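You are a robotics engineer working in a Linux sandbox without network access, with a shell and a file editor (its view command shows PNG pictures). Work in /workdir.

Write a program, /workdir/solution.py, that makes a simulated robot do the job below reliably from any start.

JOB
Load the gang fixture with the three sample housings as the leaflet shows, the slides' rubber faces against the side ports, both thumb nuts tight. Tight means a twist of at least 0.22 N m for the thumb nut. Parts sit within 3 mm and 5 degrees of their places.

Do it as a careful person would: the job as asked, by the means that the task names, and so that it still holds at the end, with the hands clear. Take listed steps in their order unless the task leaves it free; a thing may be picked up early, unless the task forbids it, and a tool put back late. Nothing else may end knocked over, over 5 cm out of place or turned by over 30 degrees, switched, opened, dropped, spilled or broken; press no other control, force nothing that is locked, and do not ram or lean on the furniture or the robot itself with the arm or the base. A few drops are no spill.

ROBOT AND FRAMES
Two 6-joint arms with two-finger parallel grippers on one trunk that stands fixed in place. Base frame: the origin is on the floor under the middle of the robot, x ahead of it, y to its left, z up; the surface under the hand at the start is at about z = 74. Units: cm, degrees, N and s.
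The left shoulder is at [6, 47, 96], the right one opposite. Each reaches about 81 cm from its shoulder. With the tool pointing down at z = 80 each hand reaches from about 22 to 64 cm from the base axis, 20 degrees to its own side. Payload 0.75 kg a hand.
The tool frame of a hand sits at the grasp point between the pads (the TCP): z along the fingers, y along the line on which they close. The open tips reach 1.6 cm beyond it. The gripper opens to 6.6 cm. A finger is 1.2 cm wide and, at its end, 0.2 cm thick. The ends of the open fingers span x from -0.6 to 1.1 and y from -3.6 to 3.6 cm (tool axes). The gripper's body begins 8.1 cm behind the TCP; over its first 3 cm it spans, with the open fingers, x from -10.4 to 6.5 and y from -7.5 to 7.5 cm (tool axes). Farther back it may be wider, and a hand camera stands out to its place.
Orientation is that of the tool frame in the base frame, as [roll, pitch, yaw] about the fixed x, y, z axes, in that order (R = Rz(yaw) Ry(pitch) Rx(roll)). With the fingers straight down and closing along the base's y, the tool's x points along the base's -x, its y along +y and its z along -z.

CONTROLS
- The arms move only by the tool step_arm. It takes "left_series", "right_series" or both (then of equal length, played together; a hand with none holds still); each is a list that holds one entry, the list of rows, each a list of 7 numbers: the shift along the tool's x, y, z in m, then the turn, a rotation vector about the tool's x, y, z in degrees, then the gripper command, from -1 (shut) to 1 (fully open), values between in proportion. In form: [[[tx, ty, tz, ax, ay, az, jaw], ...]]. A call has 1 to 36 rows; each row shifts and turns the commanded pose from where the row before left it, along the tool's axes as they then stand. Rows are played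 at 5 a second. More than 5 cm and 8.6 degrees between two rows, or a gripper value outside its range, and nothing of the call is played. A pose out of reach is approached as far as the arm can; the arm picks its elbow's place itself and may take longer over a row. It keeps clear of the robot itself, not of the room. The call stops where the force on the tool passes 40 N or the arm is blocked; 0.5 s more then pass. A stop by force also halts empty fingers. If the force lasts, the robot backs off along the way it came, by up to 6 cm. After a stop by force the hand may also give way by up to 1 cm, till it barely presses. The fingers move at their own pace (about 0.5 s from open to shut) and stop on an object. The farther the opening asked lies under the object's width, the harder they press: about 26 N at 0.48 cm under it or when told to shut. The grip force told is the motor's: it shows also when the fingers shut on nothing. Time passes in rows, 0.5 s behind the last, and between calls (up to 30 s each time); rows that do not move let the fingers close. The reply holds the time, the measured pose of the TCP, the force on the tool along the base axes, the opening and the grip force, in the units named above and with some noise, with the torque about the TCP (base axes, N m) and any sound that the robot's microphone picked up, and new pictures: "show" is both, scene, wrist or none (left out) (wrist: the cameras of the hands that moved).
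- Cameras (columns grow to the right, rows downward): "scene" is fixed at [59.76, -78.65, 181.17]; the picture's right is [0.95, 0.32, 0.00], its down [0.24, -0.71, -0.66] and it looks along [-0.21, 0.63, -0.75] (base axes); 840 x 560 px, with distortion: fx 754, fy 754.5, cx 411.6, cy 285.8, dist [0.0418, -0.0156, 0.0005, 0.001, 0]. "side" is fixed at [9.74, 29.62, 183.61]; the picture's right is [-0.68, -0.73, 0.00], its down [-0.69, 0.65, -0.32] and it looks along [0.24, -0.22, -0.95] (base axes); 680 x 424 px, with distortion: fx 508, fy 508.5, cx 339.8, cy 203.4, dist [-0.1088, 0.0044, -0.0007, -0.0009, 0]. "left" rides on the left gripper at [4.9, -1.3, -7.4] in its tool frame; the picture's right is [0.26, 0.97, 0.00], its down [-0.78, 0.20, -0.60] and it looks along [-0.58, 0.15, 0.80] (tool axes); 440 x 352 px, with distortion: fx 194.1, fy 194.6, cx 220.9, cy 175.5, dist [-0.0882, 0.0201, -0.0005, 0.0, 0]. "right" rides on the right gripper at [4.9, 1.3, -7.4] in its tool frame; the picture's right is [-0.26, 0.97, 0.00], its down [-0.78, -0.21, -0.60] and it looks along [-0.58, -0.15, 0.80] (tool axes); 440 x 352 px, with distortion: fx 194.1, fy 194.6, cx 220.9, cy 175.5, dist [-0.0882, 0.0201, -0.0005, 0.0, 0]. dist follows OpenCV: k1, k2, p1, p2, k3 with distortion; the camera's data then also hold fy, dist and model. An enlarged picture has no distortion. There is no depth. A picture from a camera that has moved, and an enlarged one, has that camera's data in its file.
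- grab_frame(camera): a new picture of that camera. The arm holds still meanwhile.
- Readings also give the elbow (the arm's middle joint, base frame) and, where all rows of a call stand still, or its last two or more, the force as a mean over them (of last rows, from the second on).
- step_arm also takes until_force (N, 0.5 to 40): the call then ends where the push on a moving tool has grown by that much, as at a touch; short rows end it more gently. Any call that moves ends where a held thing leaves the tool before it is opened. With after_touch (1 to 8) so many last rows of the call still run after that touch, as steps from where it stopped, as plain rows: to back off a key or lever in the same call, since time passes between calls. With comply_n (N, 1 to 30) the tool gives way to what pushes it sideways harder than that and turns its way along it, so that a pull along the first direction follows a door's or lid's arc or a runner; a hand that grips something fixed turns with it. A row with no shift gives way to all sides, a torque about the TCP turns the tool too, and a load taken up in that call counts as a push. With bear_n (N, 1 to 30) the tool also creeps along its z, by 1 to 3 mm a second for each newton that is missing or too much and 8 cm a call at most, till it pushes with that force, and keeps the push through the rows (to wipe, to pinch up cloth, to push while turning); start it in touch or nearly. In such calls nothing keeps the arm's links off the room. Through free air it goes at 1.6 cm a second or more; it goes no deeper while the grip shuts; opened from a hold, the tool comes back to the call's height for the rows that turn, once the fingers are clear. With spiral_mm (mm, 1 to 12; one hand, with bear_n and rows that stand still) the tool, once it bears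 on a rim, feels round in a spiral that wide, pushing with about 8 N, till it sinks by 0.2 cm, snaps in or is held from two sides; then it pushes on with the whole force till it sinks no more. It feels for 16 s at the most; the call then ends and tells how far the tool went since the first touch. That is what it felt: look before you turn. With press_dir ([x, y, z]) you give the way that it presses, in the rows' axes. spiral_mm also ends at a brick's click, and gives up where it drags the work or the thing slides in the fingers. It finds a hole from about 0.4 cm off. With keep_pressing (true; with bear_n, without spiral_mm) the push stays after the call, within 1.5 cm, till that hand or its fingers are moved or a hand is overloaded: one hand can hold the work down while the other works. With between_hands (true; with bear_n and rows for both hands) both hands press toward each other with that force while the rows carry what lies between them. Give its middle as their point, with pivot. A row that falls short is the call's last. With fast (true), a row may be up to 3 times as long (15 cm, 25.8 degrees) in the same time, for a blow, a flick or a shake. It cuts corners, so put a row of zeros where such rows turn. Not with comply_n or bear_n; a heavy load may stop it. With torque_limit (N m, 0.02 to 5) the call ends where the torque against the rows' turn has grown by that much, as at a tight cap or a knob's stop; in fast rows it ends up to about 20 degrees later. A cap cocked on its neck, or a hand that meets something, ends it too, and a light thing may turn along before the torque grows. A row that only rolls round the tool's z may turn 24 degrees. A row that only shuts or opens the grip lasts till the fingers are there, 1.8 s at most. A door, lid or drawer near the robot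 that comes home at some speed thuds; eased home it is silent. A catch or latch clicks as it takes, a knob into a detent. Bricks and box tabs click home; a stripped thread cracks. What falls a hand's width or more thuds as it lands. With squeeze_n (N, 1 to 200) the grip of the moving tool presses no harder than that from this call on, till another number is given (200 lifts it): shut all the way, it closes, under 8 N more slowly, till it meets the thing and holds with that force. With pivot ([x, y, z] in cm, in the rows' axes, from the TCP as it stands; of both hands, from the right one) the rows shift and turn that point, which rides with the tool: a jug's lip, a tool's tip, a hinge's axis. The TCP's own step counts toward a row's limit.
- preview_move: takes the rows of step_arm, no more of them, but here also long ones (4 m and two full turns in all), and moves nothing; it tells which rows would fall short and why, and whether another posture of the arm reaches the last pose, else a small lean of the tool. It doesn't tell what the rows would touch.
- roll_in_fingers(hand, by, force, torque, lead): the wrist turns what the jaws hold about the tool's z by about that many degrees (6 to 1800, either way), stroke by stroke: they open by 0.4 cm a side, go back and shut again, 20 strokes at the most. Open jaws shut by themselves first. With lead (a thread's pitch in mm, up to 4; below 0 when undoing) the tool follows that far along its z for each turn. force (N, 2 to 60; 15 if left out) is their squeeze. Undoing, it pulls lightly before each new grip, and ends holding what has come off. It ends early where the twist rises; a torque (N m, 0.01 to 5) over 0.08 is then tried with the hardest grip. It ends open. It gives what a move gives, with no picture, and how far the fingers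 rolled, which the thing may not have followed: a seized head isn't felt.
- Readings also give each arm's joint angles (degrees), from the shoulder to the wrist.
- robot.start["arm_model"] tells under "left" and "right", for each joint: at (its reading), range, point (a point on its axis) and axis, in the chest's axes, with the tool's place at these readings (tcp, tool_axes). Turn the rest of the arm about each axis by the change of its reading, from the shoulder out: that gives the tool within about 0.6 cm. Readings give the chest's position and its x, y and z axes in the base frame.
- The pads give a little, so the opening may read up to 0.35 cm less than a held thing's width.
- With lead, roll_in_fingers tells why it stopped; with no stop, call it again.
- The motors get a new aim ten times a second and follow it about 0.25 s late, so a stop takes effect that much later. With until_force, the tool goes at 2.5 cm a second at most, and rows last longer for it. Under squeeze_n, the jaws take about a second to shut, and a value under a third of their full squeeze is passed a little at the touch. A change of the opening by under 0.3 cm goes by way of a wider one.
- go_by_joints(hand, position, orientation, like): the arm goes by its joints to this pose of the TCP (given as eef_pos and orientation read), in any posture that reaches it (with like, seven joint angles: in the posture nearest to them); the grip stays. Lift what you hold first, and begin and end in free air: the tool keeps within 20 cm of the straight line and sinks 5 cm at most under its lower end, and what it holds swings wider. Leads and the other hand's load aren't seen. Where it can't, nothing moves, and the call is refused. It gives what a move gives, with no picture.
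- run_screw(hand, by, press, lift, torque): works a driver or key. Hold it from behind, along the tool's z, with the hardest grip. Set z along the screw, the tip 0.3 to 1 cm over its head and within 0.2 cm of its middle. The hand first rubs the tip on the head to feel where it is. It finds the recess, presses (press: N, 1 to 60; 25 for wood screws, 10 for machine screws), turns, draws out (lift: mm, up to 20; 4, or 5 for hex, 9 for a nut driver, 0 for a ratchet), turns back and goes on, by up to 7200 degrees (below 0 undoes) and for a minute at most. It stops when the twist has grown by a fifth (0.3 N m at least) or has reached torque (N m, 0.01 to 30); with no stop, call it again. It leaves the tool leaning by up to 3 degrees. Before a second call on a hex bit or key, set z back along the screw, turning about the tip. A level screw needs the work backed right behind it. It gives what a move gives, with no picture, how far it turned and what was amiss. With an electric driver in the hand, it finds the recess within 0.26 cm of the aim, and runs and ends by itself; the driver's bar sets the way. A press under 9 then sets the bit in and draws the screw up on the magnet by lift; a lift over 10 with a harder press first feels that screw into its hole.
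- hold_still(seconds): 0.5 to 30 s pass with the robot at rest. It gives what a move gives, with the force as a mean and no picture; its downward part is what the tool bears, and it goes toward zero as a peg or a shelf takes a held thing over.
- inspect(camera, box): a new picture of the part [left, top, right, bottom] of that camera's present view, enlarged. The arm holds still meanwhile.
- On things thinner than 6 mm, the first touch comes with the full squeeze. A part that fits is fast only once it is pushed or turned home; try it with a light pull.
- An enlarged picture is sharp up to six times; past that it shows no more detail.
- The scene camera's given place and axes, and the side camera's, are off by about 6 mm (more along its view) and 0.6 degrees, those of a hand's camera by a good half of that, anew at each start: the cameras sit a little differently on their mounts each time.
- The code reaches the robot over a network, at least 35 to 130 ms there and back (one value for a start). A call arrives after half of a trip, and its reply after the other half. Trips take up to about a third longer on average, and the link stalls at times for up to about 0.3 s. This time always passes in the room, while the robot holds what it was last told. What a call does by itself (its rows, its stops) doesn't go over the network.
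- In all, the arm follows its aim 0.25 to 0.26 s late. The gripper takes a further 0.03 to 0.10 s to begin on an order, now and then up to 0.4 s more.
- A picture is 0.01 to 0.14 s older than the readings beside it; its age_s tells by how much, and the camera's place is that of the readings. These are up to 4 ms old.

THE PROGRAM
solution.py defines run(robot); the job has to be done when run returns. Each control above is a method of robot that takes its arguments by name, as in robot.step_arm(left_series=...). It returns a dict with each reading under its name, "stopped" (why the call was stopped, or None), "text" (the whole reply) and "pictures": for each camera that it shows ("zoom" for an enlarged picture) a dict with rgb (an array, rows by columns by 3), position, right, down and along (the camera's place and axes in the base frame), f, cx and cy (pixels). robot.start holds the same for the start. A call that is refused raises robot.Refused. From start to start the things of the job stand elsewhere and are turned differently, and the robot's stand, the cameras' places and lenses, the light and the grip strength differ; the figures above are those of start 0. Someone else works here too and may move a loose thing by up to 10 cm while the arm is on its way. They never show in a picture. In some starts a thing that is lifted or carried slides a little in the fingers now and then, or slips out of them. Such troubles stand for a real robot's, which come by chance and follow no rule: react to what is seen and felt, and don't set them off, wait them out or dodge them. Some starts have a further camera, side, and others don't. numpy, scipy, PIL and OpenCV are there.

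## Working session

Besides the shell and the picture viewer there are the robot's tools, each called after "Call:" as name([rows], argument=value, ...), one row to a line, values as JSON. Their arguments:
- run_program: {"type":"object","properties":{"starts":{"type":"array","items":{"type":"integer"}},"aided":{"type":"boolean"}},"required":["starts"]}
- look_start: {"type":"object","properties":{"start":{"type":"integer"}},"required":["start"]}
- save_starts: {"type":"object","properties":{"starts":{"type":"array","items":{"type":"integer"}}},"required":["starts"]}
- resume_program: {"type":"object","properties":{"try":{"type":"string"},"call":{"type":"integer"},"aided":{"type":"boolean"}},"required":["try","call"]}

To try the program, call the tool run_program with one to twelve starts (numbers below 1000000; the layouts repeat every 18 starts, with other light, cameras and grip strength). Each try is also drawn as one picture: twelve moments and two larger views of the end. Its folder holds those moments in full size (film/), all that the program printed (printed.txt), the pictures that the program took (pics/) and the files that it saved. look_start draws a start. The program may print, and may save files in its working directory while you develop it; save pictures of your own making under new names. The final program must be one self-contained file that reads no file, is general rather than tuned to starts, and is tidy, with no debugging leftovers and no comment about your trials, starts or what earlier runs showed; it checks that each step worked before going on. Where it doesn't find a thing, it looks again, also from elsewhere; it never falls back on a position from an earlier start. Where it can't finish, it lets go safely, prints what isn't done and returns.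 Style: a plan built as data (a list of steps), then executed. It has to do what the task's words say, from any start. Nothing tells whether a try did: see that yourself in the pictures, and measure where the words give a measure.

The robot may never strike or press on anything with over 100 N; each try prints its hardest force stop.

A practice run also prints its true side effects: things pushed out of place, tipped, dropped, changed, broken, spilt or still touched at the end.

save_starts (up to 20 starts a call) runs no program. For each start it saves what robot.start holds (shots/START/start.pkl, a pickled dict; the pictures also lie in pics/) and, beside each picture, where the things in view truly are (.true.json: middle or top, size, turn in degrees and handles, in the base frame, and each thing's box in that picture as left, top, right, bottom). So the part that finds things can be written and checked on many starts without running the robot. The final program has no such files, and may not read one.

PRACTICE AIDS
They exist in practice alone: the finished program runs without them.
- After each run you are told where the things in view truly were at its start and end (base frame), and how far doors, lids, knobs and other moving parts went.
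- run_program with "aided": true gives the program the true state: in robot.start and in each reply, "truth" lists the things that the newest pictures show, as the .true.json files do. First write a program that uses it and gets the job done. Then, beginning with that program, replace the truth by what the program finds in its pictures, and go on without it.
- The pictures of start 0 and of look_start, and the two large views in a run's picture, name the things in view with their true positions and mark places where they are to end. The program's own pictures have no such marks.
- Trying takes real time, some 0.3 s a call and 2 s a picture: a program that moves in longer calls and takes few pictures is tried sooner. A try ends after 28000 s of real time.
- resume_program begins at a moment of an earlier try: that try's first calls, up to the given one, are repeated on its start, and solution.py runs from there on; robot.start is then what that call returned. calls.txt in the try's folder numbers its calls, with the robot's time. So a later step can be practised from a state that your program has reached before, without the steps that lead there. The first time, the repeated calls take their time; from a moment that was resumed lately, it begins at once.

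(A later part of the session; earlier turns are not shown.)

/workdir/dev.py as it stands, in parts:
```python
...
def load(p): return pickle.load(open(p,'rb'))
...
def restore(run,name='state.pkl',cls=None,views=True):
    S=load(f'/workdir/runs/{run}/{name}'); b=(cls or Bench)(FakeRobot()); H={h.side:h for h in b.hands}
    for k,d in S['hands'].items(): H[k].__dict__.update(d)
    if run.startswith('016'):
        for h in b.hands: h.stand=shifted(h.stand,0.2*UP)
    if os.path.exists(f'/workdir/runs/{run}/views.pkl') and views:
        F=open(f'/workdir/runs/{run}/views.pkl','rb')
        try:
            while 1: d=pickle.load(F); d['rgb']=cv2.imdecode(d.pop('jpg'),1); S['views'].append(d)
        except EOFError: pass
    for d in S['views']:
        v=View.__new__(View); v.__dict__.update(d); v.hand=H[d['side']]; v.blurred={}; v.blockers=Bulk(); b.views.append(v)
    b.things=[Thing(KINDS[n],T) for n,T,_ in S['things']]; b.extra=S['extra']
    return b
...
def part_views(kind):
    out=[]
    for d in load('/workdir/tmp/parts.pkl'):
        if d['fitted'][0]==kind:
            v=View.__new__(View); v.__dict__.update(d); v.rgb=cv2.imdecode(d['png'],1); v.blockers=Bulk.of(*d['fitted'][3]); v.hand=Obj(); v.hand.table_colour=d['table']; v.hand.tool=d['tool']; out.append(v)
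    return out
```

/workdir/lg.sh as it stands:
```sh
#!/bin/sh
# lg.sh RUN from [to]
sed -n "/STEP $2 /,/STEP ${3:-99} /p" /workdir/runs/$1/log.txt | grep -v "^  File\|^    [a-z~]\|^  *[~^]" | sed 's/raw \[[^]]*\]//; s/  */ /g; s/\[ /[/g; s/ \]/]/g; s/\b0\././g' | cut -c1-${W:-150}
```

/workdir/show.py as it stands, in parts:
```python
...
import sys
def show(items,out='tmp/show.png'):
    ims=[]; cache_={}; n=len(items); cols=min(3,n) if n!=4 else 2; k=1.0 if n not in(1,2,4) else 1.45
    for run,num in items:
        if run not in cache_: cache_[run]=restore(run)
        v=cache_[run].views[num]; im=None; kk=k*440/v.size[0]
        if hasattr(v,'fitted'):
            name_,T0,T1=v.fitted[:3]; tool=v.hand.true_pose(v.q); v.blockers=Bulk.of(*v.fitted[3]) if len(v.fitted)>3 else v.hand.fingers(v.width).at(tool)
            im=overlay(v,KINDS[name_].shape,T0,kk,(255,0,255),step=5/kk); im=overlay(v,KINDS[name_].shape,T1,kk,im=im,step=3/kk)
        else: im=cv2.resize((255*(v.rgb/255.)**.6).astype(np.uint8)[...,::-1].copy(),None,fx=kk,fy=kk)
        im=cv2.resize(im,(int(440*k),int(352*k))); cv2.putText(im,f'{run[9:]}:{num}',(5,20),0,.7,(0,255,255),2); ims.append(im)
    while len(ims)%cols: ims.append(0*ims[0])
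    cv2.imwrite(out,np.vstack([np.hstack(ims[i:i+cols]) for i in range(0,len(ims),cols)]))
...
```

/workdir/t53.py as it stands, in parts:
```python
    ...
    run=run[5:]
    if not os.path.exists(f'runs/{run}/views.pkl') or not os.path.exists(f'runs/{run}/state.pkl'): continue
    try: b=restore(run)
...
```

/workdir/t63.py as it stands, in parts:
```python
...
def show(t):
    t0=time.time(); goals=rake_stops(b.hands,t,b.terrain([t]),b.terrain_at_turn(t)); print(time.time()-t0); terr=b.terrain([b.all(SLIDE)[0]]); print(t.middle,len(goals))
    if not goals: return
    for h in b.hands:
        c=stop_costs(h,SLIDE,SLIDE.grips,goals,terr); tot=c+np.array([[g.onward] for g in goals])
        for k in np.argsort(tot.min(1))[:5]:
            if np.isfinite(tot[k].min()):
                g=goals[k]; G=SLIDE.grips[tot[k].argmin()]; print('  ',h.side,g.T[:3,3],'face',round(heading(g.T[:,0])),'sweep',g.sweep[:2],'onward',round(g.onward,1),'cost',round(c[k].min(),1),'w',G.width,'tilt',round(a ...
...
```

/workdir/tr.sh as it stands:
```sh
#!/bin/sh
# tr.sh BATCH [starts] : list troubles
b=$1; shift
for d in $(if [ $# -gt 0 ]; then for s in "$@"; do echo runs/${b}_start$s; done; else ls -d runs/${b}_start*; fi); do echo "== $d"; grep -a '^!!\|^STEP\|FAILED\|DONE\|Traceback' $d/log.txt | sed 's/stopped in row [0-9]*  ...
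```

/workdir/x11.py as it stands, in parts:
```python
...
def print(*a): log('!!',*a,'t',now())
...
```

Call:
run_program(starts=[55,59,61,63,65,66,67,68,69,70,71], aided=true)

```text
start 55: the program ran to its end; ended at 1104 s after 637 calls; force stops 0; side effects: fx nipple on the floor; picture: runs/042_start55/film.png
truly, at the start (base frame, cm): sample housing middle [67.3, 25.6, 79.2], turned -16.0 degrees; blanking slide middle [50.9, -24.2, 79.9], turned -95.0 degrees; sealing sleeve middle [52.3, -43.2, 74.9], turned 135.0 degrees; test nipple middle [36.7, -5.9, 75.8], turned -167.0 degrees; sample housing middle [60.9, 36.8, 79.2], turned -13.0 degrees; blanking slide middle [55.7, -24.6, 79.9], turned -95.0 degrees; sealing sleeve middle [68.7, -41.8, 74.9], turned 145.0 degrees; test nipple middle [44.9, -36.7, 75.8], turned 54.0 degrees; sample housing middle [57.0, 46.8, 79.2], turned 174.0 degrees; blanking slide middle [60.5, -25.0, 79.9], turned -95.0 degrees; sealing sleeve middle [37.2, -20.3, 74.9], turned -130.0 degrees; test nipple middle [60.8, -19.0, 75.1], turned 9.0 degrees; clamp bar middle [42.0, 0.4, 74.6], turned -88.0 degrees; thumb nut middle [41.3, 28.0, 74.9], turned -116.0 degrees; thumb nut middle [46.1, 35.9, 74.9], turned -27.0 degrees; slide holder middle [55.7, -24.6, 75.5], turned -95.0 degrees
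truly, at the end (base frame, cm): sample housing middle [55.4, 10.1, 81.4], turned 180.0 degrees; blanking slide middle [63.6, 1.0, 81.5], turned -90.0 degrees; sealing sleeve middle [55.9, 10.1, 84.3], turned -165.0 degrees; test nipple middle [-14.7, -3.1, 1.1], turned 108.0 degrees; sample housing middle [55.5, -8.0, 81.4], turned 180.0 degrees; blanking slide middle [63.6, 10.0, 81.5], turned -91.0 degrees; sealing sleeve middle [56.0, 0.9, 84.3], turned 145.0 degrees; test nipple middle [44.9, -36.7, 75.8], turned 54.0 degrees; sample housing middle [55.5, 0.9, 81.4], turned 180.0 degrees; blanking slide middle [63.6, -8.0, 81.5], turned -90.0 degrees; sealing sleeve middle [56.0, -8.0, 84.3], turned 125.0 degrees; test nipple middle [60.8, -19.0, 75.1], turned 9.0 degrees; clamp bar middle [43.8, 19.5, 74.6], turned -121.0 degrees; thumb nut middle [41.3, 28.0, 74.9], turned -116.0 degrees; thumb nut middle [46.1, 35.9, 74.9], turned -27.0 degrees; brown mailer left inner wall middle [47.8, -63.8, 74.1], turned to 0.0 degrees (shut 90.0, open 0.0)
truly, parts that move: brown mailer left inner wall turns from 90 (shut) to 0 (open) degrees: 0 at the start, 0 to 0 on the way, 0 at the end
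FAILED step 15 left nipple

start 59: the program ran to its end; ended at 2461 s after 1349 calls; force stops 2, the hardest at 40 N; side effects: none; picture: runs/042_start59/film.png
truly, at the start (base frame, cm): sample housing middle [54.5, 30.7, 79.2], turned 174.0 degrees; blanking slide middle [51.1, -18.6, 79.9], turned -85.0 degrees; sealing sleeve middle [54.0, -38.7, 74.9], turned 85.0 degrees; test nipple middle [43.6, -29.1, 75.8], turned 99.0 degrees; sample housing middle [58.2, 39.6, 79.2], turned 173.0 degrees; blanking slide middle [55.9, -18.2, 79.9], turned -85.0 degrees; sealing sleeve middle [40.2, -20.5, 74.9], turned -146.0 degrees; test nipple middle [34.8, -16.6, 75.8], turned -20.0 degrees; sample housing middle [47.8, 50.1, 79.2], turned -162.0 degrees; blanking slide middle [60.7, -17.9, 79.9], turned -85.0 degrees; sealing sleeve middle [34.1, -34.9, 74.9], turned -90.0 degrees; test nipple middle [63.9, -1.9, 75.8], turned -106.0 degrees; clamp bar middle [33.3, 7.3, 74.6], turned -82.0 degrees; thumb nut middle [37.5, 28.2, 74.9], turned -5.0 degrees; thumb nut middle [36.0, 38.2, 74.9], turned 147.0 degrees; nipple holder middle [54.0, -27.0, 75.0], turned -90.0 degrees
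truly, at the end (base frame, cm): sample housing middle [50.5, -2.9, 81.4], turned 180.0 degrees; blanking slide middle [58.6, 15.0, 81.5], turned -90.0 degrees; sealing sleeve middle [51.0, 14.9, 84.2], turned -167.0 degrees; test nipple middle [51.0, 5.9, 85.8], turned -156.0 degrees; sample housing middle [50.6, 6.0, 81.4], turned -180.0 degrees; blanking slide middle [58.6, 6.0, 81.5], turned -90.0 degrees; sealing sleeve middle [51.0, -2.9, 84.3], turned -75.0 degrees; test nipple middle [51.0, 14.9, 85.8], turned 39.0 degrees; sample housing middle [50.5, 14.9, 81.4], turned 180.0 degrees; blanking slide middle [58.6, -3.0, 81.5], turned -90.0 degrees; sealing sleeve middle [51.0, 5.9, 84.3], turned 121.0 degrees; test nipple middle [51.1, -2.9, 85.8], turned 124.0 degrees; clamp bar middle [50.9, 6.0, 87.2], turned -90.0 degrees; thumb nut middle [51.0, -9.5, 88.7], turned -34.0 degrees; thumb nut middle [51.0, 21.5, 88.6], turned -131.0 degrees; brown mailer left inner wall middle [42.8, -58.8, 74.1], turned to 0.0 degrees (shut 90.0, open 0.0)
truly, parts that move: brown mailer left inner wall turns from 90 (shut) to 0 (open) degrees: 0 at the start, 0 to 0 on the way, 0 at the end
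DONE

start 61: the program ran to its end; ended at 1460 s after 841 calls; force stops 1, the hardest at 48 N; side effects: none; picture: runs/042_start61/film.png
truly, at the start (base frame, cm): sample housing middle [71.2, 22.2, 79.2], turned 169.0 degrees; blanking slide middle [51.9, -21.9, 79.9], turned -91.0 degrees; sealing sleeve middle [38.9, -41.0, 74.9], turned -138.0 degrees; test nipple middle [45.6, -22.4, 75.8], turned -75.0 degrees; sample housing middle [62.5, 31.0, 79.2], turned 175.0 degrees; blanking slide middle [56.7, -22.1, 79.9], turned -91.0 degrees; sealing sleeve middle [46.1, -17.7, 74.9], turned -7.0 degrees; test nipple middle [37.4, -30.4, 75.8], turned -106.0 degrees; sample housing middle [60.7, 41.8, 79.2], turned 160.0 degrees; blanking slide middle [61.5, -22.2, 79.9], turned -91.0 degrees; sealing sleeve middle [45.5, -35.2, 74.9], turned 156.0 degrees; test nipple middle [37.9, -16.7, 75.8], turned -74.0 degrees; clamp bar middle [41.3, 4.9, 74.6], turned 97.0 degrees; thumb nut middle [40.8, 26.8, 74.9], turned -54.0 degrees; thumb nut middle [40.5, 42.0, 74.9], turned 175.0 degrees; slide holder middle [56.7, -22.1, 75.5], turned -91.0 degrees
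truly, at the end (base frame, cm): sample housing middle [55.6, 1.1, 81.4], turned -180.0 degrees; blanking slide middle [63.6, 1.1, 81.5], turned -90.0 degrees; sealing sleeve middle [56.1, 1.1, 84.3], turned 56.0 degrees; test nipple middle [56.0, -7.9, 85.8], turned -30.0 degrees; sample housing middle [55.5, -7.9, 81.4], turned -180.0 degrees; blanking slide middle [63.6, 10.0, 81.5], turned -90.0 degrees; sealing sleeve middle [55.9, 9.9, 84.2], turned 22.0 degrees; test nipple middle [56.1, 1.1, 85.8], turned 97.0 degrees; sample housing middle [55.4, 9.9, 81.4], turned -180.0 degrees; blanking slide middle [63.6, -7.9, 81.5], turned -90.0 degrees; sealing sleeve middle [56.0, -7.9, 84.3], turned -130.0 degrees; test nipple middle [55.9, 9.9, 85.8], turned -14.0 degrees; clamp bar middle [55.9, 1.0, 87.2], turned -90.0 degrees; thumb nut middle [56.0, -14.5, 88.7], turned -44.0 degrees; thumb nut middle [56.0, 16.5, 88.6], turned 6.0 degrees; brown mailer left inner wall middle [47.8, -63.8, 74.1], turned to 0.0 degrees (shut 90.0, open 0.0)
truly, parts that move: brown mailer left inner wall turns from 90 (shut) to 0 (open) degrees: 0 at the start, 0 to 0 on the way, 0 at the end
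DONE

start 63: the program ran to its end; ended at 1615 s after 854 calls; force stops 0; side effects: none; picture: runs/042_start63/film.png
truly, at the start (base frame, cm): sample housing middle [55.2, 33.8, 79.2], turned -177.0 degrees; blanking slide middle [40.6, -13.5, 79.9], turned -90.0 degrees; sealing sleeve middle [60.0, 3.0, 74.9], turned 29.0 degrees; test nipple middle [39.4, -32.2, 75.8], turned 167.0 degrees; sample housing middle [47.8, 47.9, 79.2], turned 171.0 degrees; blanking slide middle [45.4, -13.4, 79.9], turned -90.0 degrees; sealing sleeve middle [33.0, -19.2, 74.9], turned -169.0 degrees; test nipple middle [62.1, -26.2, 75.8], turned 58.0 degrees; sample housing middle [43.5, 57.3, 79.2], turned -6.0 degrees; blanking slide middle [50.2, -13.4, 79.9], turned -90.0 degrees; sealing sleeve middle [57.0, -11.8, 74.9], turned 171.0 degrees; test nipple middle [60.1, 7.9, 75.1], turned 113.0 degrees; clamp bar middle [30.5, 6.2, 74.6], turned -82.0 degrees; thumb nut middle [33.7, 32.1, 74.9], turned -80.0 degrees; thumb nut middle [33.1, 38.5, 74.9], turned -178.0 degrees; slide holder middle [45.5, -13.4, 75.5], turned -90.0 degrees
truly, at the end (base frame, cm): sample housing middle [45.6, 2.0, 81.4], turned -180.0 degrees; blanking slide middle [53.6, 11.0, 81.5], turned -90.0 degrees; sealing sleeve middle [45.9, 11.1, 84.3], turned 30.0 degrees; test nipple middle [45.9, 19.9, 85.8], turned -42.0 degrees; sample housing middle [45.5, 11.1, 81.4], turned 180.0 degrees; blanking slide middle [53.6, 20.0, 81.5], turned -90.0 degrees; sealing sleeve middle [45.9, 20.0, 84.2], turned 84.0 degrees; test nipple middle [45.9, 11.1, 85.8], turned 48.0 degrees; sample housing middle [45.4, 20.0, 81.4], turned 180.0 degrees; blanking slide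 middle [53.6, 2.0, 81.5], turned -90.0 degrees; sealing sleeve middle [46.1, 2.0, 84.3], turned 171.0 degrees; test nipple middle [46.1, 2.0, 85.8], turned -55.0 degrees; clamp bar middle [45.9, 11.1, 87.1], turned -90.0 degrees; thumb nut middle [46.0, -4.5, 88.7], turned -3.0 degrees; thumb nut middle [46.0, 26.5, 88.6], turned -96.0 degrees; brown mailer left wall top middle [37.8, -57.3, 74.1], turned to 0.0 degrees (shut 90.0, open 0.0)
truly, parts that move: brown mailer left wall top turns from 90 (shut) to 0 (open) degrees: 0 at the start, 0 to 0 on the way, 0 at the end
DONE

start 65: the program ran to its end; ended at 1848 s after 1128 calls; force stops 1, the hardest at 40 N; side effects: none; picture: runs/042_start65/film.png
truly, at the start (base frame, cm): sample housing middle [56.1, 24.1, 79.2], turned -157.0 degrees; blanking slide middle [54.3, -23.9, 79.9], turned -97.0 degrees; sealing sleeve middle [47.6, -42.1, 74.9], turned -86.0 degrees; test nipple middle [57.8, -43.1, 75.8], turned 166.0 degrees; sample housing middle [59.0, 34.3, 79.2], turned 177.0 degrees; blanking slide middle [59.0, -24.5, 79.9], turned -97.0 degrees; sealing sleeve middle [43.8, -27.3, 74.9], turned -106.0 degrees; test nipple middle [36.8, -22.4, 75.8], turned -64.0 degrees; sample housing middle [61.4, 46.4, 79.2], turned 180.0 degrees; blanking slide middle [63.8, -25.0, 79.9], turned -97.0 degrees; sealing sleeve middle [71.5, -18.1, 74.9], turned 127.0 degrees; test nipple middle [72.3, -23.0, 75.8], turned 105.0 degrees; clamp bar middle [39.1, 6.3, 74.6], turned -94.0 degrees; thumb nut middle [47.9, 36.4, 74.9], turned 175.0 degrees; thumb nut middle [39.7, 33.7, 74.9], turned -128.0 degrees
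truly, at the end (base frame, cm): sample housing middle [55.4, 9.9, 81.4], turned 180.0 degrees; blanking slide middle [63.6, 1.0, 81.5], turned -89.0 degrees; sealing sleeve middle [55.9, 9.9, 84.3], turned -150.0 degrees; test nipple middle [56.1, -8.1, 85.8], turned -166.0 degrees; sample housing middle [55.6, -8.1, 81.4], turned 180.0 degrees; blanking slide middle [63.6, 10.0, 81.5], turned -90.0 degrees; sealing sleeve middle [56.1, 1.0, 84.3], turned -131.0 degrees; test nipple middle [55.9, 9.9, 85.8], turned -143.0 degrees; sample housing middle [55.6, 1.0, 81.4], turned -179.0 degrees; blanking slide middle [63.6, -8.0, 81.5], turned -90.0 degrees; sealing sleeve middle [56.1, -8.1, 84.3], turned 31.0 degrees; test nipple middle [56.1, 1.1, 85.8], turned 125.0 degrees; clamp bar middle [56.1, 0.9, 87.2], turned -90.0 degrees; thumb nut middle [56.0, -14.5, 89.4], turned 75.0 degrees; thumb nut middle [39.7, 33.7, 74.9], turned -128.0 degrees; brown mailer left inner wall middle [47.8, -63.8, 74.1], turned to 0.0 degrees (shut 90.0, open 0.0)
truly, parts that move: brown mailer left inner wall turns from 90 (shut) to 0 (open) degrees: 0 at the start, 0 to 0 on the way, 0 at the end
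FAILED step 19 right nut

start 66: the program ran to its end; ended at 1378 s after 831 calls; force stops 0; side effects: none; picture: runs/042_start66/film.png
truly, at the start (base frame, cm): sample housing middle [50.0, 30.0, 79.2], turned -178.0 degrees; blanking slide middle [37.2, -19.8, 79.9], turned -83.0 degrees; sealing sleeve middle [54.2, -17.3, 74.9], turned 50.0 degrees; test nipple middle [28.6, -34.4, 75.8], turned 22.0 degrees; sample housing middle [51.5, 39.2, 79.2], turned 178.0 degrees; blanking slide middle [42.0, -19.2, 79.9], turned -83.0 degrees; sealing sleeve middle [62.8, -21.9, 74.9], turned -89.0 degrees; test nipple middle [27.6, -28.3, 75.8], turned -143.0 degrees; sample housing middle [46.7, 49.3, 79.2], turned -6.0 degrees; blanking slide middle [46.7, -18.6, 79.9], turned -83.0 degrees; sealing sleeve middle [30.2, -13.1, 74.9], turned -151.0 degrees; test nipple middle [33.9, -34.4, 75.8], turned 116.0 degrees; clamp bar middle [24.4, 14.6, 74.6], turned -73.0 degrees; thumb nut middle [37.2, 33.8, 74.9], turned 116.0 degrees; thumb nut middle [27.2, 37.0, 74.9], turned -108.0 degrees; slide holder middle [42.0, -19.2, 75.5], turned -83.0 degrees
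truly, at the end (base frame, cm): sample housing middle [40.6, -3.0, 81.4], turned -180.0 degrees; blanking slide middle [48.6, -3.0, 81.5], turned -90.0 degrees; sealing sleeve middle [40.9, 6.1, 84.3], turned 49.0 degrees; test nipple middle [41.1, -3.0, 85.8], turned 36.0 degrees; sample housing middle [40.4, 6.1, 81.4], turned 180.0 degrees; blanking slide middle [48.6, 15.1, 81.5], turned -90.0 degrees; sealing sleeve middle [41.1, -3.0, 84.3], turned -89.0 degrees; test nipple middle [41.0, 15.1, 85.8], turned 67.0 degrees; sample housing middle [40.6, 15.1, 81.4], turned 180.0 degrees; blanking slide middle [48.6, 6.0, 81.5], turned -90.0 degrees; sealing sleeve middle [41.1, 15.1, 84.2], turned -62.0 degrees; test nipple middle [40.9, 6.1, 85.8], turned -5.0 degrees; clamp bar middle [40.9, 6.0, 87.1], turned -90.0 degrees; thumb nut middle [41.0, -9.5, 88.7], turned -93.0 degrees; thumb nut middle [41.0, 21.5, 88.6], turned -10.0 degrees; bush pack middle [40.5, -46.0, 75.0], turned -84.0 degrees
truly, parts that move: brown mailer left inner wall turns from 90 (shut) to 0 (open) degrees: 0 at the start, 0 to 0 on the way, 0 at the end
DONE

start 67: the program ran to its end; ended at 2179 s after 782 calls; force stops 0; side effects: none; picture: runs/042_start67/film.png
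truly, at the start (base frame, cm): sample housing middle [48.1, 32.8, 79.2], turned 141.0 degrees; blanking slide middle [40.4, -11.8, 79.9], turned -92.0 degrees; sealing sleeve middle [28.3, -8.0, 74.9], turned 74.0 degrees; test nipple middle [59.2, -20.7, 75.8], turned -180.0 degrees; sample housing middle [54.4, 47.8, 79.2], turned -170.0 degrees; blanking slide middle [45.2, -12.0, 79.9], turned -92.0 degrees; sealing sleeve middle [30.1, -17.2, 74.9], turned -120.0 degrees; test nipple middle [61.5, 5.7, 75.8], turned 97.0 degrees; sample housing middle [46.0, 57.2, 79.2], turned -170.0 degrees; blanking slide middle [50.0, -12.2, 79.9], turned -92.0 degrees; sealing sleeve middle [59.4, -10.5, 74.9], turned 107.0 degrees; test nipple middle [62.4, 1.0, 75.8], turned 105.0 degrees; clamp bar middle [29.8, 13.5, 74.6], turned -99.0 degrees; thumb nut middle [34.1, 34.5, 74.9], turned 154.0 degrees; thumb nut middle [28.3, 45.7, 74.9], turned -12.0 degrees; slide holder middle [45.3, -12.0, 75.5], turned -92.0 degrees
truly, at the end (base frame, cm): sample housing middle [48.1, 32.8, 79.2], turned 141.0 degrees; blanking slide middle [40.4, -11.8, 79.9], turned -92.0 degrees; sealing sleeve middle [28.3, -8.0, 74.9], turned 74.0 degrees; test nipple middle [59.2, -20.7, 75.8], turned -180.0 degrees; sample housing middle [54.4, 47.8, 79.2], turned -170.0 degrees; blanking slide middle [45.2, -12.0, 79.9], turned -92.0 degrees; sealing sleeve middle [30.1, -17.2, 74.9], turned -120.0 degrees; test nipple middle [61.5, 5.7, 75.8], turned 97.0 degrees; sample housing middle [46.0, 57.2, 79.2], turned -170.0 degrees; blanking slide middle [50.0, -12.2, 79.9], turned -92.0 degrees; sealing sleeve middle [59.4, -10.5, 74.9], turned 107.0 degrees; test nipple middle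 [62.4, 1.0, 75.8], turned 105.0 degrees; clamp bar middle [29.8, 13.5, 74.6], turned -99.0 degrees; thumb nut middle [34.1, 34.5, 74.9], turned 154.0 degrees; thumb nut middle [28.3, 45.7, 74.9], turned -12.0 degrees; slide holder middle [45.3, -12.0, 75.5], turned -92.0 degrees
truly, parts that move: brown mailer left wall top turns from 90 (shut) to 0 (open) degrees: 0 at the start, 0 to 0 on the way, 0 at the end; brown mailer left inner wall turns from 90 (shut) to 0 (open) degrees: 0 at the start, 0 to 0 on the way, 0 at the end; brown mailer left lid wing turns from 90 (shut) to 0 (open) degrees: 0 at the start, 0 to 0 on the way, 0 at the end; brown mailer left back ear turns from 90 (shut) to 0 (open) degrees: 0 at the start, 0 to 0 on the way, 0 at the end
FAILED step 2

start 68: the program ran to its end; ended at 1687 s after 970 calls; force stops 0; side effects: none; picture: runs/042_start68/film.png
truly, at the start (base frame, cm): sample housing middle [55.5, 25.1, 79.2], turned -174.0 degrees; blanking slide middle [48.4, -24.8, 79.9], turned -85.0 degrees; sealing sleeve middle [59.4, -38.6, 74.9], turned 27.0 degrees; test nipple middle [40.2, -23.5, 75.8], turned -105.0 degrees; sample housing middle [62.7, 34.0, 79.2], turned 177.0 degrees; blanking slide middle [53.2, -24.3, 79.9], turned -85.0 degrees; sealing sleeve middle [35.1, -20.3, 74.9], turned -112.0 degrees; test nipple middle [63.6, -23.6, 75.8], turned 149.0 degrees; sample housing middle [57.3, 43.1, 79.2], turned 177.0 degrees; blanking slide middle [58.0, -23.9, 79.9], turned -85.0 degrees; sealing sleeve middle [37.1, -1.3, 74.9], turned 79.0 degrees; test nipple middle [46.4, -34.6, 75.8], turned -37.0 degrees; clamp bar middle [42.8, -1.2, 74.6], turned -90.0 degrees; thumb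 nut middle [36.6, 27.2, 74.9], turned 55.0 degrees; thumb nut middle [44.5, 39.0, 74.9], turned -1.0 degrees
truly, at the end (base frame, cm): sample housing middle [55.4, 1.0, 81.4], turned 180.0 degrees; blanking slide middle [63.6, 10.1, 81.5], turned -90.0 degrees; sealing sleeve middle [56.1, -7.9, 84.3], turned 135.0 degrees; test nipple middle [55.9, 1.0, 85.8], turned 165.0 degrees; sample housing middle [55.6, -7.9, 81.4], turned 180.0 degrees; blanking slide middle [63.6, 1.0, 81.5], turned -90.0 degrees; sealing sleeve middle [55.9, 1.0, 84.3], turned -20.0 degrees; test nipple middle [56.1, -7.9, 85.8], turned 148.0 degrees; sample housing middle [55.4, 10.1, 81.4], turned 180.0 degrees; blanking slide middle [63.6, -8.0, 81.5], turned -90.0 degrees; sealing sleeve middle [55.9, 10.1, 84.2], turned 122.0 degrees; test nipple middle [55.9, 10.1, 85.8], turned 52.0 degrees; clamp bar middle [55.9, 1.0, 87.1], turned -90.0 degrees; thumb nut middle [56.0, 16.5, 88.6], turned -118.0 degrees; thumb nut middle [56.0, -14.5, 88.7], turned -146.0 degrees; brown mailer left inner wall middle [47.8, -63.8, 74.1], turned to 0.0 degrees (shut 90.0, open 0.0)
truly, parts that move: brown mailer left inner wall turns from 90 (shut) to 0 (open) degrees: 0 at the start, 0 to 0 on the way, 0 at the end
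DONE

start 69: the program ran to its end; ended at 1230 s after 690 calls; force stops 0; side effects: none; picture: runs/042_start69/film.png
truly, at the start (base frame, cm): sample housing middle [48.1, 34.3, 79.2], turned 176.0 degrees; blanking slide middle [42.9, -13.2, 79.9], turned -86.0 degrees; sealing sleeve middle [64.8, -10.5, 74.9], turned -145.0 degrees; test nipple middle [36.7, -16.6, 75.8], turned -97.0 degrees; sample housing middle [49.6, 43.2, 79.2], turned -172.0 degrees; blanking slide middle [47.7, -12.8, 79.9], turned -86.0 degrees; sealing sleeve middle [43.4, -33.5, 74.9], turned -6.0 degrees; test nipple middle [31.4, 0.2, 75.8], turned -60.0 degrees; sample housing middle [38.5, 52.6, 79.2], turned 171.0 degrees; blanking slide middle [52.5, -12.5, 79.9], turned -86.0 degrees; sealing sleeve middle [29.0, -12.9, 74.9], turned 15.0 degrees; test nipple middle [60.1, -5.5, 75.8], turned 104.0 degrees; clamp bar middle [34.8, 21.6, 74.6], turned -87.0 degrees; thumb nut middle [27.9, 34.9, 74.9], turned 123.0 degrees; thumb nut middle [30.4, 43.4, 74.9], turned -113.0 degrees; slide holder middle [47.7, -12.8, 75.5], turned -86.0 degrees
truly, at the end (base frame, cm): sample housing middle [45.4, 11.1, 81.4], turned -180.0 degrees; blanking slide middle [53.6, 11.0, 81.5], turned -90.0 degrees; sealing sleeve middle [46.1, 2.1, 84.3], turned -161.0 degrees; test nipple middle [46.1, 2.1, 85.8], turned -156.0 degrees; sample housing middle [45.6, 2.1, 81.4], turned 180.0 degrees; blanking slide middle [53.6, 20.0, 81.5], turned -90.0 degrees; sealing sleeve middle [45.9, 11.1, 84.3], turned -122.0 degrees; test nipple middle [45.9, 19.9, 85.8], turned -60.0 degrees; sample housing middle [45.5, 19.9, 81.4], turned 180.0 degrees; blanking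 slide middle [53.6, 2.0, 81.5], turned -90.0 degrees; sealing sleeve middle [46.0, 19.9, 84.2], turned 90.0 degrees; test nipple middle [45.9, 11.2, 85.8], turned 119.0 degrees; clamp bar middle [45.9, 11.1, 87.2], turned -90.0 degrees; thumb nut middle [46.0, -4.5, 88.7], turned -124.0 degrees; thumb nut middle [46.0, 26.5, 88.6], turned -39.0 degrees; brown mailer left wall top middle [37.8, -57.3, 74.1], turned to 0.0 degrees (shut 90.0, open 0.0)
truly, parts that move: brown mailer left wall top turns from 90 (shut) to 0 (open) degrees: 0 at the start, 0 to 0 on the way, 0 at the end
DONE

start 70: the program ran to its end; ended at 1324 s after 717 calls; force stops 0; side effects: none; picture: runs/042_start70/film.png
truly, at the start (base frame, cm): sample housing middle [49.3, 33.4, 79.2], turned -18.0 degrees; blanking slide middle [44.6, -14.0, 79.9], turned -84.0 degrees; sealing sleeve middle [49.7, -33.0, 74.9], turned 148.0 degrees; test nipple middle [33.1, -9.1, 75.8], turned 142.0 degrees; sample housing middle [51.2, 43.9, 79.2], turned 179.0 degrees; blanking slide middle [49.4, -13.5, 79.9], turned -84.0 degrees; sealing sleeve middle [69.8, -17.4, 74.9], turned -171.0 degrees; test nipple middle [32.3, -13.8, 75.8], turned -92.0 degrees; sample housing middle [68.4, 48.7, 79.2], turned 147.0 degrees; blanking slide middle [54.2, -13.0, 79.9], turned -84.0 degrees; sealing sleeve middle [37.3, -13.8, 74.9], turned -5.0 degrees; test nipple middle [38.2, -23.2, 75.8], turned 25.0 degrees; clamp bar middle [24.8, 11.7, 74.6], turned -91.0 degrees; thumb nut middle [32.4, 24.3, 74.9], turned 124.0 degrees; thumb nut middle [29.4, 37.4, 74.9], turned 128.0 degrees; slide holder middle [49.4, -13.5, 75.5], turned -84.0 degrees
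truly, at the end (base frame, cm): sample housing middle [45.4, 11.0, 81.4], turned -180.0 degrees; blanking slide middle [53.6, 11.0, 81.5], turned -90.0 degrees; sealing sleeve middle [45.9, 11.0, 84.3], turned 54.0 degrees; test nipple middle [46.0, 20.0, 85.8], turned -173.0 degrees; sample housing middle [45.5, 2.0, 81.4], turned 180.0 degrees; blanking slide middle [53.6, 20.0, 81.5], turned -90.0 degrees; sealing sleeve middle [46.0, 1.9, 84.3], turned 177.0 degrees; test nipple middle [45.8, 11.0, 85.8], turned -77.0 degrees; sample housing middle [45.5, 20.0, 81.4], turned -180.0 degrees; blanking slide middle [53.6, 2.0, 81.5], turned -90.0 degrees; sealing sleeve middle [46.0, 20.0, 84.2], turned -107.0 degrees; test nipple middle [46.1, 1.9, 85.8], turned -19.0 degrees; clamp bar middle [45.9, 11.1, 87.2], turned 90.0 degrees; thumb nut middle [46.0, -4.5, 88.7], turned 69.0 degrees; thumb nut middle [46.0, 26.5, 88.6], turned -154.0 degrees; brown mailer left wall top middle [37.8, -57.3, 74.1], turned to 0.0 degrees (shut 90.0, open 0.0)
truly, parts that move: brown mailer left wall top turns from 90 (shut) to 0 (open) degrees: 0 at the start, 0 to 0 on the way, 0 at the end
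DONE

start 71: the program ran to its end; ended at 1284 s after 724 calls; force stops 0; side effects: none; picture: runs/042_start71/film.png
truly, at the start (base frame, cm): sample housing middle [44.2, 31.0, 79.2], turned -175.0 degrees; blanking slide middle [39.7, -19.6, 79.9], turned -82.0 degrees; sealing sleeve middle [35.0, -33.1, 74.9], turned -160.0 degrees; test nipple middle [29.3, -20.8, 75.9], turned -58.0 degrees; sample housing middle [48.3, 38.8, 79.2], turned 177.0 degrees; blanking slide middle [44.5, -18.9, 79.9], turned -82.0 degrees; sealing sleeve middle [60.9, -20.8, 74.9], turned 102.0 degrees; test nipple middle [52.2, -9.4, 75.8], turned 62.0 degrees; sample housing middle [55.1, 49.1, 79.2], turned 155.0 degrees; blanking slide middle [49.2, -18.2, 79.9], turned -82.0 degrees; sealing sleeve middle [61.1, -26.5, 74.9], turned 84.0 degrees; test nipple middle [32.1, -19.9, 75.1], turned 105.0 degrees; clamp bar middle [23.4, 7.4, 74.6], turned -80.0 degrees; thumb nut middle [28.1, 32.4, 74.9], turned 77.0 degrees; thumb nut middle [31.3, 40.5, 74.9], turned 0.0 degrees; slide holder middle [44.5, -18.9, 75.5], turned -82.0 degrees
truly, at the end (base frame, cm): sample housing middle [40.4, 5.9, 81.4], turned -180.0 degrees; blanking slide middle [48.6, -3.0, 81.5], turned -89.0 degrees; sealing sleeve middle [41.0, 15.1, 84.2], turned 49.0 degrees; test nipple middle [41.0, 15.0, 85.8], turned -179.0 degrees; sample housing middle [40.6, -3.1, 81.4], turned -179.0 degrees; blanking slide middle [48.6, 15.0, 81.5], turned -90.0 degrees; sealing sleeve middle [40.9, 5.8, 84.3], turned 88.0 degrees; sample housing middle [40.5, 15.1, 81.4], turned -180.0 degrees; blanking slide middle [48.6, 6.0, 81.5], turned -90.0 degrees; sealing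 sleeve middle [41.1, -3.1, 84.3], turned 104.0 degrees; test nipple middle [41.0, -3.1, 85.8], turned -94.0 degrees; clamp bar middle [40.9, 5.9, 87.1], turned -90.0 degrees; thumb nut middle [41.0, -9.5, 88.7], turned -120.0 degrees; thumb nut middle [41.0, 21.5, 88.6], turned 92.0 degrees; bush pack middle [40.5, -46.0, 75.0], turned -84.0 degrees; brown mailer left inner wall middle [32.8, -58.8, 74.1], turned to 0.0 degrees (shut 90.0, open 0.0)
truly, parts that move: brown mailer left inner wall turns from 90 (shut) to 0 (open) degrees: 0 at the start, 0 to 0 on the way, 0 at the end
DONE
```

```bash
cd /workdir; ./tr.sh 042 | cut -c1-125 | uniq -c | cut -c6-
```

```text
 1 == runs/042_start55
 1 [6 load right housing] !! load: the housing has slid in the fingers t 247.1
 1 [15 load left nipple] !! load: the left arm was stopped: the held thing left the tool t 836.1
 1 !! a nipple has left the fingers t 837.3
 1 !! load: a nipple is not to be found t 964.5
 1 !! load: a nipple is not to be found t 1092.1
 1 FAILED
 1 == runs/042_start59
 1 [4 fetch sleeve nipple] !! fetch: the right arm was stopped: the force on the tool passed its limit at 40 N (the readings are
 1 !! fetch: a slide was missed t 291.7
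 1 !! fetch: the slide has slid in the fingers t 502.9
 1 !! fetch: the right hand has met something t 517.5
 1 !! fetch: the slide has met something t 539.3
 1 !! fetch: the slide has slid in the fingers t 550.9
 1 !! fetch: the slide has slid in the fingers t 564.0
 1 [13 load middle sleeve] !! load: a sleeve was missed t 1484.2
 1 [14 load right sleeve] !! load: a sleeve was missed t 1545.8
 1 [17 load right nipple] !! load: the right arm was stopped: the force on the tool passed its limit at 40 N (the readings are f
 1 [22 tighten right nut] !! tighten: the right arm was stopped: the held thing left the tool t 2353.3
 1 DONE 2461.1
 1 == runs/042_start61
 1 [6 load right housing] !! load: the housing has slid in the fingers t 260.9
 1 !! load: the housing has slid in the fingers t 300.4
 1 !! load: the housing has slid in the fingers t 305.5
 1 [20 load left nut] !! load: the left arm was stopped: the force on the tool passed its limit at 48 N (the readings are from a
 1 DONE 1459.8
 1 == runs/042_start63
 1 [4 fetch sleeve nipple] !! fetch: the right arm was stopped: the held thing left the tool t 216.6
 1 !! a slide has left the fingers t 218.9
 1 [10 load left slide] !! load: the slide has slid in the fingers t 629.7
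 1 DONE 1615.2
 1 == runs/042_start65
 1 [7 load middle housing] !! load: the housing has slid in the fingers t 298.0
 1 [8 load left housing] !! load: the left arm was stopped: the held thing left the tool t 329.4
 1 !! a housing has left the fingers t 330.4
 1 [12 load left sleeve] !! load: a sleeve was missed t 688.7
 1 [14 load right sleeve] !! load: the right arm was stopped: the held thing left the tool t 818.1
 1 !! a sleeve has left the fingers t 820.1
 1 !! load: a sleeve is not to be found t 947.4
 1 !! load: a sleeve was missed t 1015.2
 1 !! load: a sleeve was missed t 1066.8
 1 [15 load left nipple] !! load: a nipple is not where it was t 1144.6
 1 !! load: the right arm was stopped: the held thing left the tool t 1190.4
 1 !! a nipple has left the fingers t 1192.4
 1 !! load: a nipple is not where it was t 1212.8
 1 [18 load bar t] !! load: the right arm was stopped: the held thing left the tool t 1388.3
 1 !! a bar has left the fingers t 1390.3
 1 [19 load right nut] !! load: the right arm was stopped: the force on the tool passed its limit at 40 N (the readings are from
 1 !! load: the right arm was stopped: the held thing left the tool t 1543.0
 1 !! a nut has left the fingers t 1544.9
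 1 !! load: a nut is not to be found t 1704.8
 1 !! load: a nut is not to be found t 1838.1
 1 FAILED
 1 == runs/042_start66
 1 [9 load middle slide] !! load: the slide has slid in the fingers t 299.3
 1 !! load: the middle slide does not go in t 460.2
 1 DONE 1378.1
 1 == runs/042_start67
 1 [2 survey t 86.8] !! survey: not all found: slide, sleeve, nipple t 255.4
 1 !! survey: not all found: slide, sleeve t 426.7
 1 !! survey: not all found: slide, sleeve t 606.6
 1 !! survey: not all found: slide, sleeve t 797.1
 1 !! survey: not all found: slide, sleeve t 988.2
 1 !! survey: not all found: slide, sleeve t 1185.7
 1 !! survey: not all found: slide, sleeve t 1382.8
 1 !! survey: not all found: slide, sleeve t 1584.2
 1 !! survey: not all found: slide, sleeve t 1781.8
 1 !! survey: not all found: slide, sleeve t 1982.4
 1 !! survey: not all found: slide, sleeve t 2178.8
 1 FAILED
 1 == runs/042_start68
 1 [3 fetch bar t] !! fetch: the left arm was stopped: the held thing left the tool t 230.7
 1 !! a bar has left the fingers t 231.8
 1 [9 load middle slide] !! load: the slide has slid in the fingers t 524.7
 1 [13 load middle sleeve] !! load: a sleeve was missed t 799.4
 1 [14 load right sleeve] !! load: a sleeve was missed t 869.2
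 1 DONE 1686.5
 1 == runs/042_start69
 1 DONE 1230.1
 1 == runs/042_start70
 1 DONE 1324.2
 1 == runs/042_start71
 1 [13 load middle sleeve] !! load: a sleeve was missed t 529.1
 1 DONE 1284.3
```

```bash
cd /workdir && for s in 59 68 71; do grep -a -B9 -A12 "sleeve was missed" runs/042_start$s/log.txt | grep -av "candidate\|line up" | head -19 | sed 's/  */ /g' | cut -c1-150; echo; done; W=140 ./lg.sh 042_start67 0 | head -75
```

```text
STEP 13 load middle sleeve t 1472.3 cpu 219.17 MB 476
 carry right sleeve [-17.82 -40.9 0. ] to middle sleeve [-0.97 0. 9.3 ] sweep None tilt 28 yaw 90 w 2.8 cost 4.48 t 1444.1
 ends 0.1 0.95 0.5
 look 166 sleeve 0 [ 0.04 -0.02 -0.03 0.01 0.01 -0. ] 0.92 236 0.08
 width 0.0 2.8 [-0.14 -0.05 -0.21]
 TRUTH sleeve centre [-18.6 -41.1 0.9] believed [-17.79 -40.93 0.9 ] foot 0.0 yaw -75.0 tilt 0
 TRUTH sleeve centre [-11.8 -26.5 0.9] believed [-17.79 -40.93 0.9 ] foot 0.0 yaw -146.0 tilt 0
 TRUTH sleeve centre [-0.9 8.8 10.3] believed [-17.79 -40.93 0.9 ] foot 9.3 yaw -168.0 tilt 0
!! load: a sleeve was missed t 1484.2
 search sleeve 8
--
STEP 14 load right sleeve t 1529.8 cpu 224.99 MB 476
 carry right sleeve [-11.7 -26.57 0. ] to right sleeve [-0.97 -9. 9.3 ] sweep None tilt 20 yaw 90 w 2.8 cost 1.96 t 1529.8
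 ends 0.1 0.96 0.58
 look 174 sleeve 0 [-0.09 0.1 -0.05 0.01 -0.01 0. ] 0.95 254 0.41
 width 0.0 2.8 [-0. -0.03 0.13]
 TRUTH sleeve centre [-19.6 -32.2 0.9] believed [-11.79 -26.47 0.87] foot 0.0 yaw -143.0 tilt 0
 TRUTH sleeve centre [-0.9 -0.1 10.3] believed [-11.79 -26.47 0.87] foot 9.3 yaw 120.0 tilt 0
 TRUTH sleeve centre [-0.9 8.8 10.3] believed [-11.79 -26.47 0.87] foot 9.3 yaw -168.0 tilt 0

 ends 0.1 0.88 0.55
 look 89 sleeve 0 [-0.13 -0.12 0.02 0.02 -0. -0. ] 0.23 68 0.38
 look 89 sleeve 1 [-0.4 -0.61 0.09 0.04 -0.17 -0.08] 0.87 251 1.16
 short 0.22 2.9
 width 0.0 2.8 [ 0.01 0.11 -0.02]
 TRUTH sleeve centre [ -5. -45.8 0.9] believed [ 2.08 -40.21 1.02] foot 0.0 yaw 22.0 tilt 0
 TRUTH sleeve centre [-21.9 -21.3 0.9] believed [ 2.08 -40.21 1.02] foot 0.0 yaw -112.0 tilt 0
 TRUTH sleeve centre [-1. 9.1 10.3] believed [ 2.08 -40.21 1.02] foot 9.3 yaw 123.0 tilt 0
!! load: a sleeve was missed t 799.4
 search sleeve 8
 judge sleeve [ 1.94 -40.35 0.08] 0.0 0.0 0.0
 judge sleeve [-0.97 0. 9.3 ] 0.0 0.0 0.0
 guesses sleeve [0.87, 0.0, -0.3, -0.3]
--
 ends 0.1 0.94 0.6
 look 97 sleeve 0 [ 0.11 -0.12 0.06 -0.01 -0.02 -0. ] 0.94 232 0.54
 short 0.68 6.4
 width 1.78 2.8 [ 0.14 0.03 -0.04]
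 TRUTH sleeve centre [ -5. -46. 1.4] believed [ -4.83 -45.93 0.98] foot -0.6 yaw -45.0 tilt 90

STEP 13 load middle sleeve t 513.8 cpu 76.56 MB 324
 carry right sleeve [ 19.18 -32.47 0. ] to middle sleeve [-0.97 0. 9.3 ] sweep None tilt 20 yaw 90 w 2.8 cost 1.97 t 513.8
 ends 0.1 0.98 0.61
 look 66 sleeve 0 [ 0.01 0.06 -0.03 0. 0. 0. ] 0.98 287 0.11
 width 0.0 2.8 [0.12 0.05 0.09]
 TRUTH sleeve centre [ 18.9 -26.8 0.9] believed [ 19.19 -32.42 0.89] foot 0.0 yaw 102.0 tilt 0
 TRUTH sleeve centre [ 12.1 -29.2 0.9] believed [ 19.19 -32.42 0.89] foot 0.0 yaw 89.0 tilt 0
 TRUTH sleeve centre [-1. 8.9 10.3] believed [ 19.19 -32.42 0.89] foot 9.3 yaw 50.0 tilt 0
!! load: a sleeve was missed t 529.1
 search sleeve 8
 judge sleeve [ 19.16 -32.18 0.02] 0.0 0.0 0.0
 judge sleeve [-0.97 0. 9.3 ] 0.0 0.0 0.0
 guesses sleeve [0.96, -0.3, -0.3]
 judge sleeve [ 12.1 -29.16 -0.16] 0.28 1.0 30.0

STEP 0 calibrate_hand 0 t .0 cpu .85 MB 91
left calibration view [-55.19 23.02 60.76 8.63 82.49 -50.05] .71 504.19
left calibration view [18.77 16.59 80.96 -41.94 101.54 13.47] .65 229.34
left calibration view [-64.47 19.81 98.67 49.97 69.06 95.6] .78 778.66
left calibration view [3.86 20.08 79.84 -19.48 83.36 122.03] .7 209.43
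left calibration view [-24.61 14.98 93.6 -47.34 55.43 -85.83] .7 536.67
left calibration view [-11.08 49.7 39.48 -46.45 100.14 -102.05] .69 495.0
left calibration view [-70.07 39.03 52.18 27.31 103.06 -19.41] .8 563.25
STEP 1 calibrate_hand 1 t 42.1 cpu 5.36 MB 165
right calibration view [52.07 13.29 72.84 -8.02 77.97 -52.35] .69 260.22
right calibration view [-3.24 3.25 109.03 49.76 88.58 36.59] .58 200.6
right calibration view [69.23 21.1 73.83 -5.69 59.46 121.36] .64 397.39
right calibration view [-.32 50.72 43.37 48.28 76.16 122.45] .61 183.07
right calibration view [65.06 53.84 29.46 -26.65 108.09 -30.59] .77 593.62
right calibration view [70.12 18.61 90.31 -47.29 44.98 -74.97] .75 504.82
right calibration view [31.32 48.77 42.11 30.72 93. -31.24] .67 385.82
STEP 2 survey t 86.8 cpu 9.05 MB 181
 candidate housing [7.34 36.89 .02] 1 10 .71 .7 366.03 .91 True
 candidate housing [1.06 21.77 .04] 1 -39 .74 .7 388.32 .93 True
 candidate housing [7.35 36.89 .02] 1 10 .71 .69 365.03 .91 True
 candidate housing [-.99 46.12 .09] 1 10 .71 .67 288.59 .88 True
 candidate housing [7.34 36.89 .01] 1 10 .7 .7 369.49 .91 True
 candidate housing [7.35 36.89 .02] 1 10 .7 .69 365.03 .9 True
 candidate housing [-.99 46.12 .1] 1 10 .72 .68 284.8 .9 True
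 candidate bar [-17.25 2.61 -.03] 1 -9 .56 .88 365.9 1.05 True
 candidate bar [-16.98 4.35 -.06] 1 171 .51 .72 294.97 .87 True
 candidate leaflet [20.37 .83 .13] 1 1 .27 .66 230.5 .74 True
 candidate leaflet [20.48 -8.08 .13] 1 1 .25 .81 262.93 .88 True
 candidate nipple [14.5 -5.38 .01] 1 0 .5 .75 45.73 .9 True
 candidate nipple [15.45 -10.14 -.17] 1 0 .47 .69 46.52 .83 True
 candidate nipple [15.45 -10.15 -.18] 1 0 .48 .71 47.52 .85 True
 candidate nut [-18.62 34.86 -.02] 1 0 .48 .9 88.02 1.04 True
 candidate nut [3.67 22.83 .01] 1 0 .34 .62 32.2 .72 True
 candidate nut [-12.83 23.54 .02] 1 0 .26 .9 82.2 .98 True
 candidate nipple holder [1.88 -33.38 -.26] 1 180 .35 .72 160.03 .82 True
!! survey: not all found: slide, sleeve, nipple t 255.4
 candidate nipple [11.91 -31.91 .18] 1 0 .4 .6 39.9 .72 True
!! survey: not all found: slide, sleeve t 426.7
!! survey: not all found: slide, sleeve t 606.6
!! survey: not all found: slide, sleeve t 797.1
!! survey: not all found: slide, sleeve t 988.2
!! survey: not all found: slide, sleeve t 1185.7
!! survey: not all found: slide, sleeve t 1382.8
!! survey: not all found: slide, sleeve t 1584.2
!! survey: not all found: slide, sleeve t 1781.8
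!! survey: not all found: slide, sleeve t 1982.4
!! survey: not all found: slide, sleeve t 2178.8
FAILED
```

```bash
cd /workdir && ls -la runs/042_start67/ | head; grep -n "def colours" -A14 src/b_fit.py; cat > t64.py <<'EOF'
from dev import *
import sys
run=sys.argv[1]; nums=list(map(int,sys.argv[2:]))
S=load(f'runs/{run}/state.pkl'); print({k:np.exp(d['table_colour'])-8 for k,d in S['hands'].items()})
F=open(f'runs/{run}/views.pkl','rb'); ims=[]
while len(ims)<len(nums):
    d=pickle.load(F)
    if d['number'] in nums: im=cv2.imdecode(d['jpg'],1)[...,::-1].copy(); cv2.putText(im,f"{d['number']} {d['side']}",(5,20),0,.7,(0,255,255),2); ims.append(im)
while len(ims)%3: ims.append(0*ims[0])
cv2.imwrite('tmp/show.png',np.vstack([np.hstack(ims[i:i+3]) for i in range(0,len(ims),3)]))
EOF
python3 t64.py 042_start67 2 7 9 19 20 21
```

```text
total 75616
drwxr-xr-x   4 agent agent     4096 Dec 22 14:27 .
drwxr-xr-x 123 agent agent     4096 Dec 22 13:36 ..
-rw-r--r--   1 agent agent    17375 Jan  1  1970 calls.txt
drwxr-xr-x   2 agent agent     4096 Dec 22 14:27 film
-rw-r--r--   1 agent agent  1466207 Jan  1  1970 film.png
-rw-r--r--   1 agent agent     3165 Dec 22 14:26 log.txt
drwxr-xr-x   2 agent agent    24576 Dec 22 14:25 pics
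-rw-r--r--   1 agent agent       14 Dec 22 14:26 printed.txt
-rw-r--r--   1 agent agent   122360 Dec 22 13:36 solution.py
114:    def colours(self, table):
115-        """Hue, saturation and lightness of each pixel, relative to the table's colour."""
116-        levels = np.log(cv2.GaussianBlur(self.rgb.astype(np.float32), (0, 0), 0.8) + 8) - table
117-        red, blue = levels[..., 0] - levels[..., 1], levels[..., 2] - levels[..., 1]
118-        return np.degrees(np.arctan2(blue, red)), np.hypot(red, blue), levels.mean(-1)
119-
120-    def edge_peaks(self, pixels, normals, reach, scale, count=5):
121-        """Offsets along the normals at which the picture has edges, and how clear these are (0 to 1)."""
122-        if scale not in self.blurred:
123-            image = cv2.GaussianBlur(np.log(self.rgb.astype(np.float32) + 18), (0, 0), 0.8 * scale)
124-            thin = image[::scale, ::scale][::3]
125-            noise = np.percentile(np.sqrt(((thin[:, 2:] - thin[:, :-2]) ** 2).mean(-1)), 45)
126-            self.blurred[scale] = image, max(float(noise), 0.004 * np.sqrt(scale))
127-        image, noise = self.blurred[scale]
128-        steps = np.arange(-reach - 2, reach + 3)
{'left': array([170., 168., 167.], dtype=float32), 'right': array([143., 140., 137.], dtype=float32)}
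```

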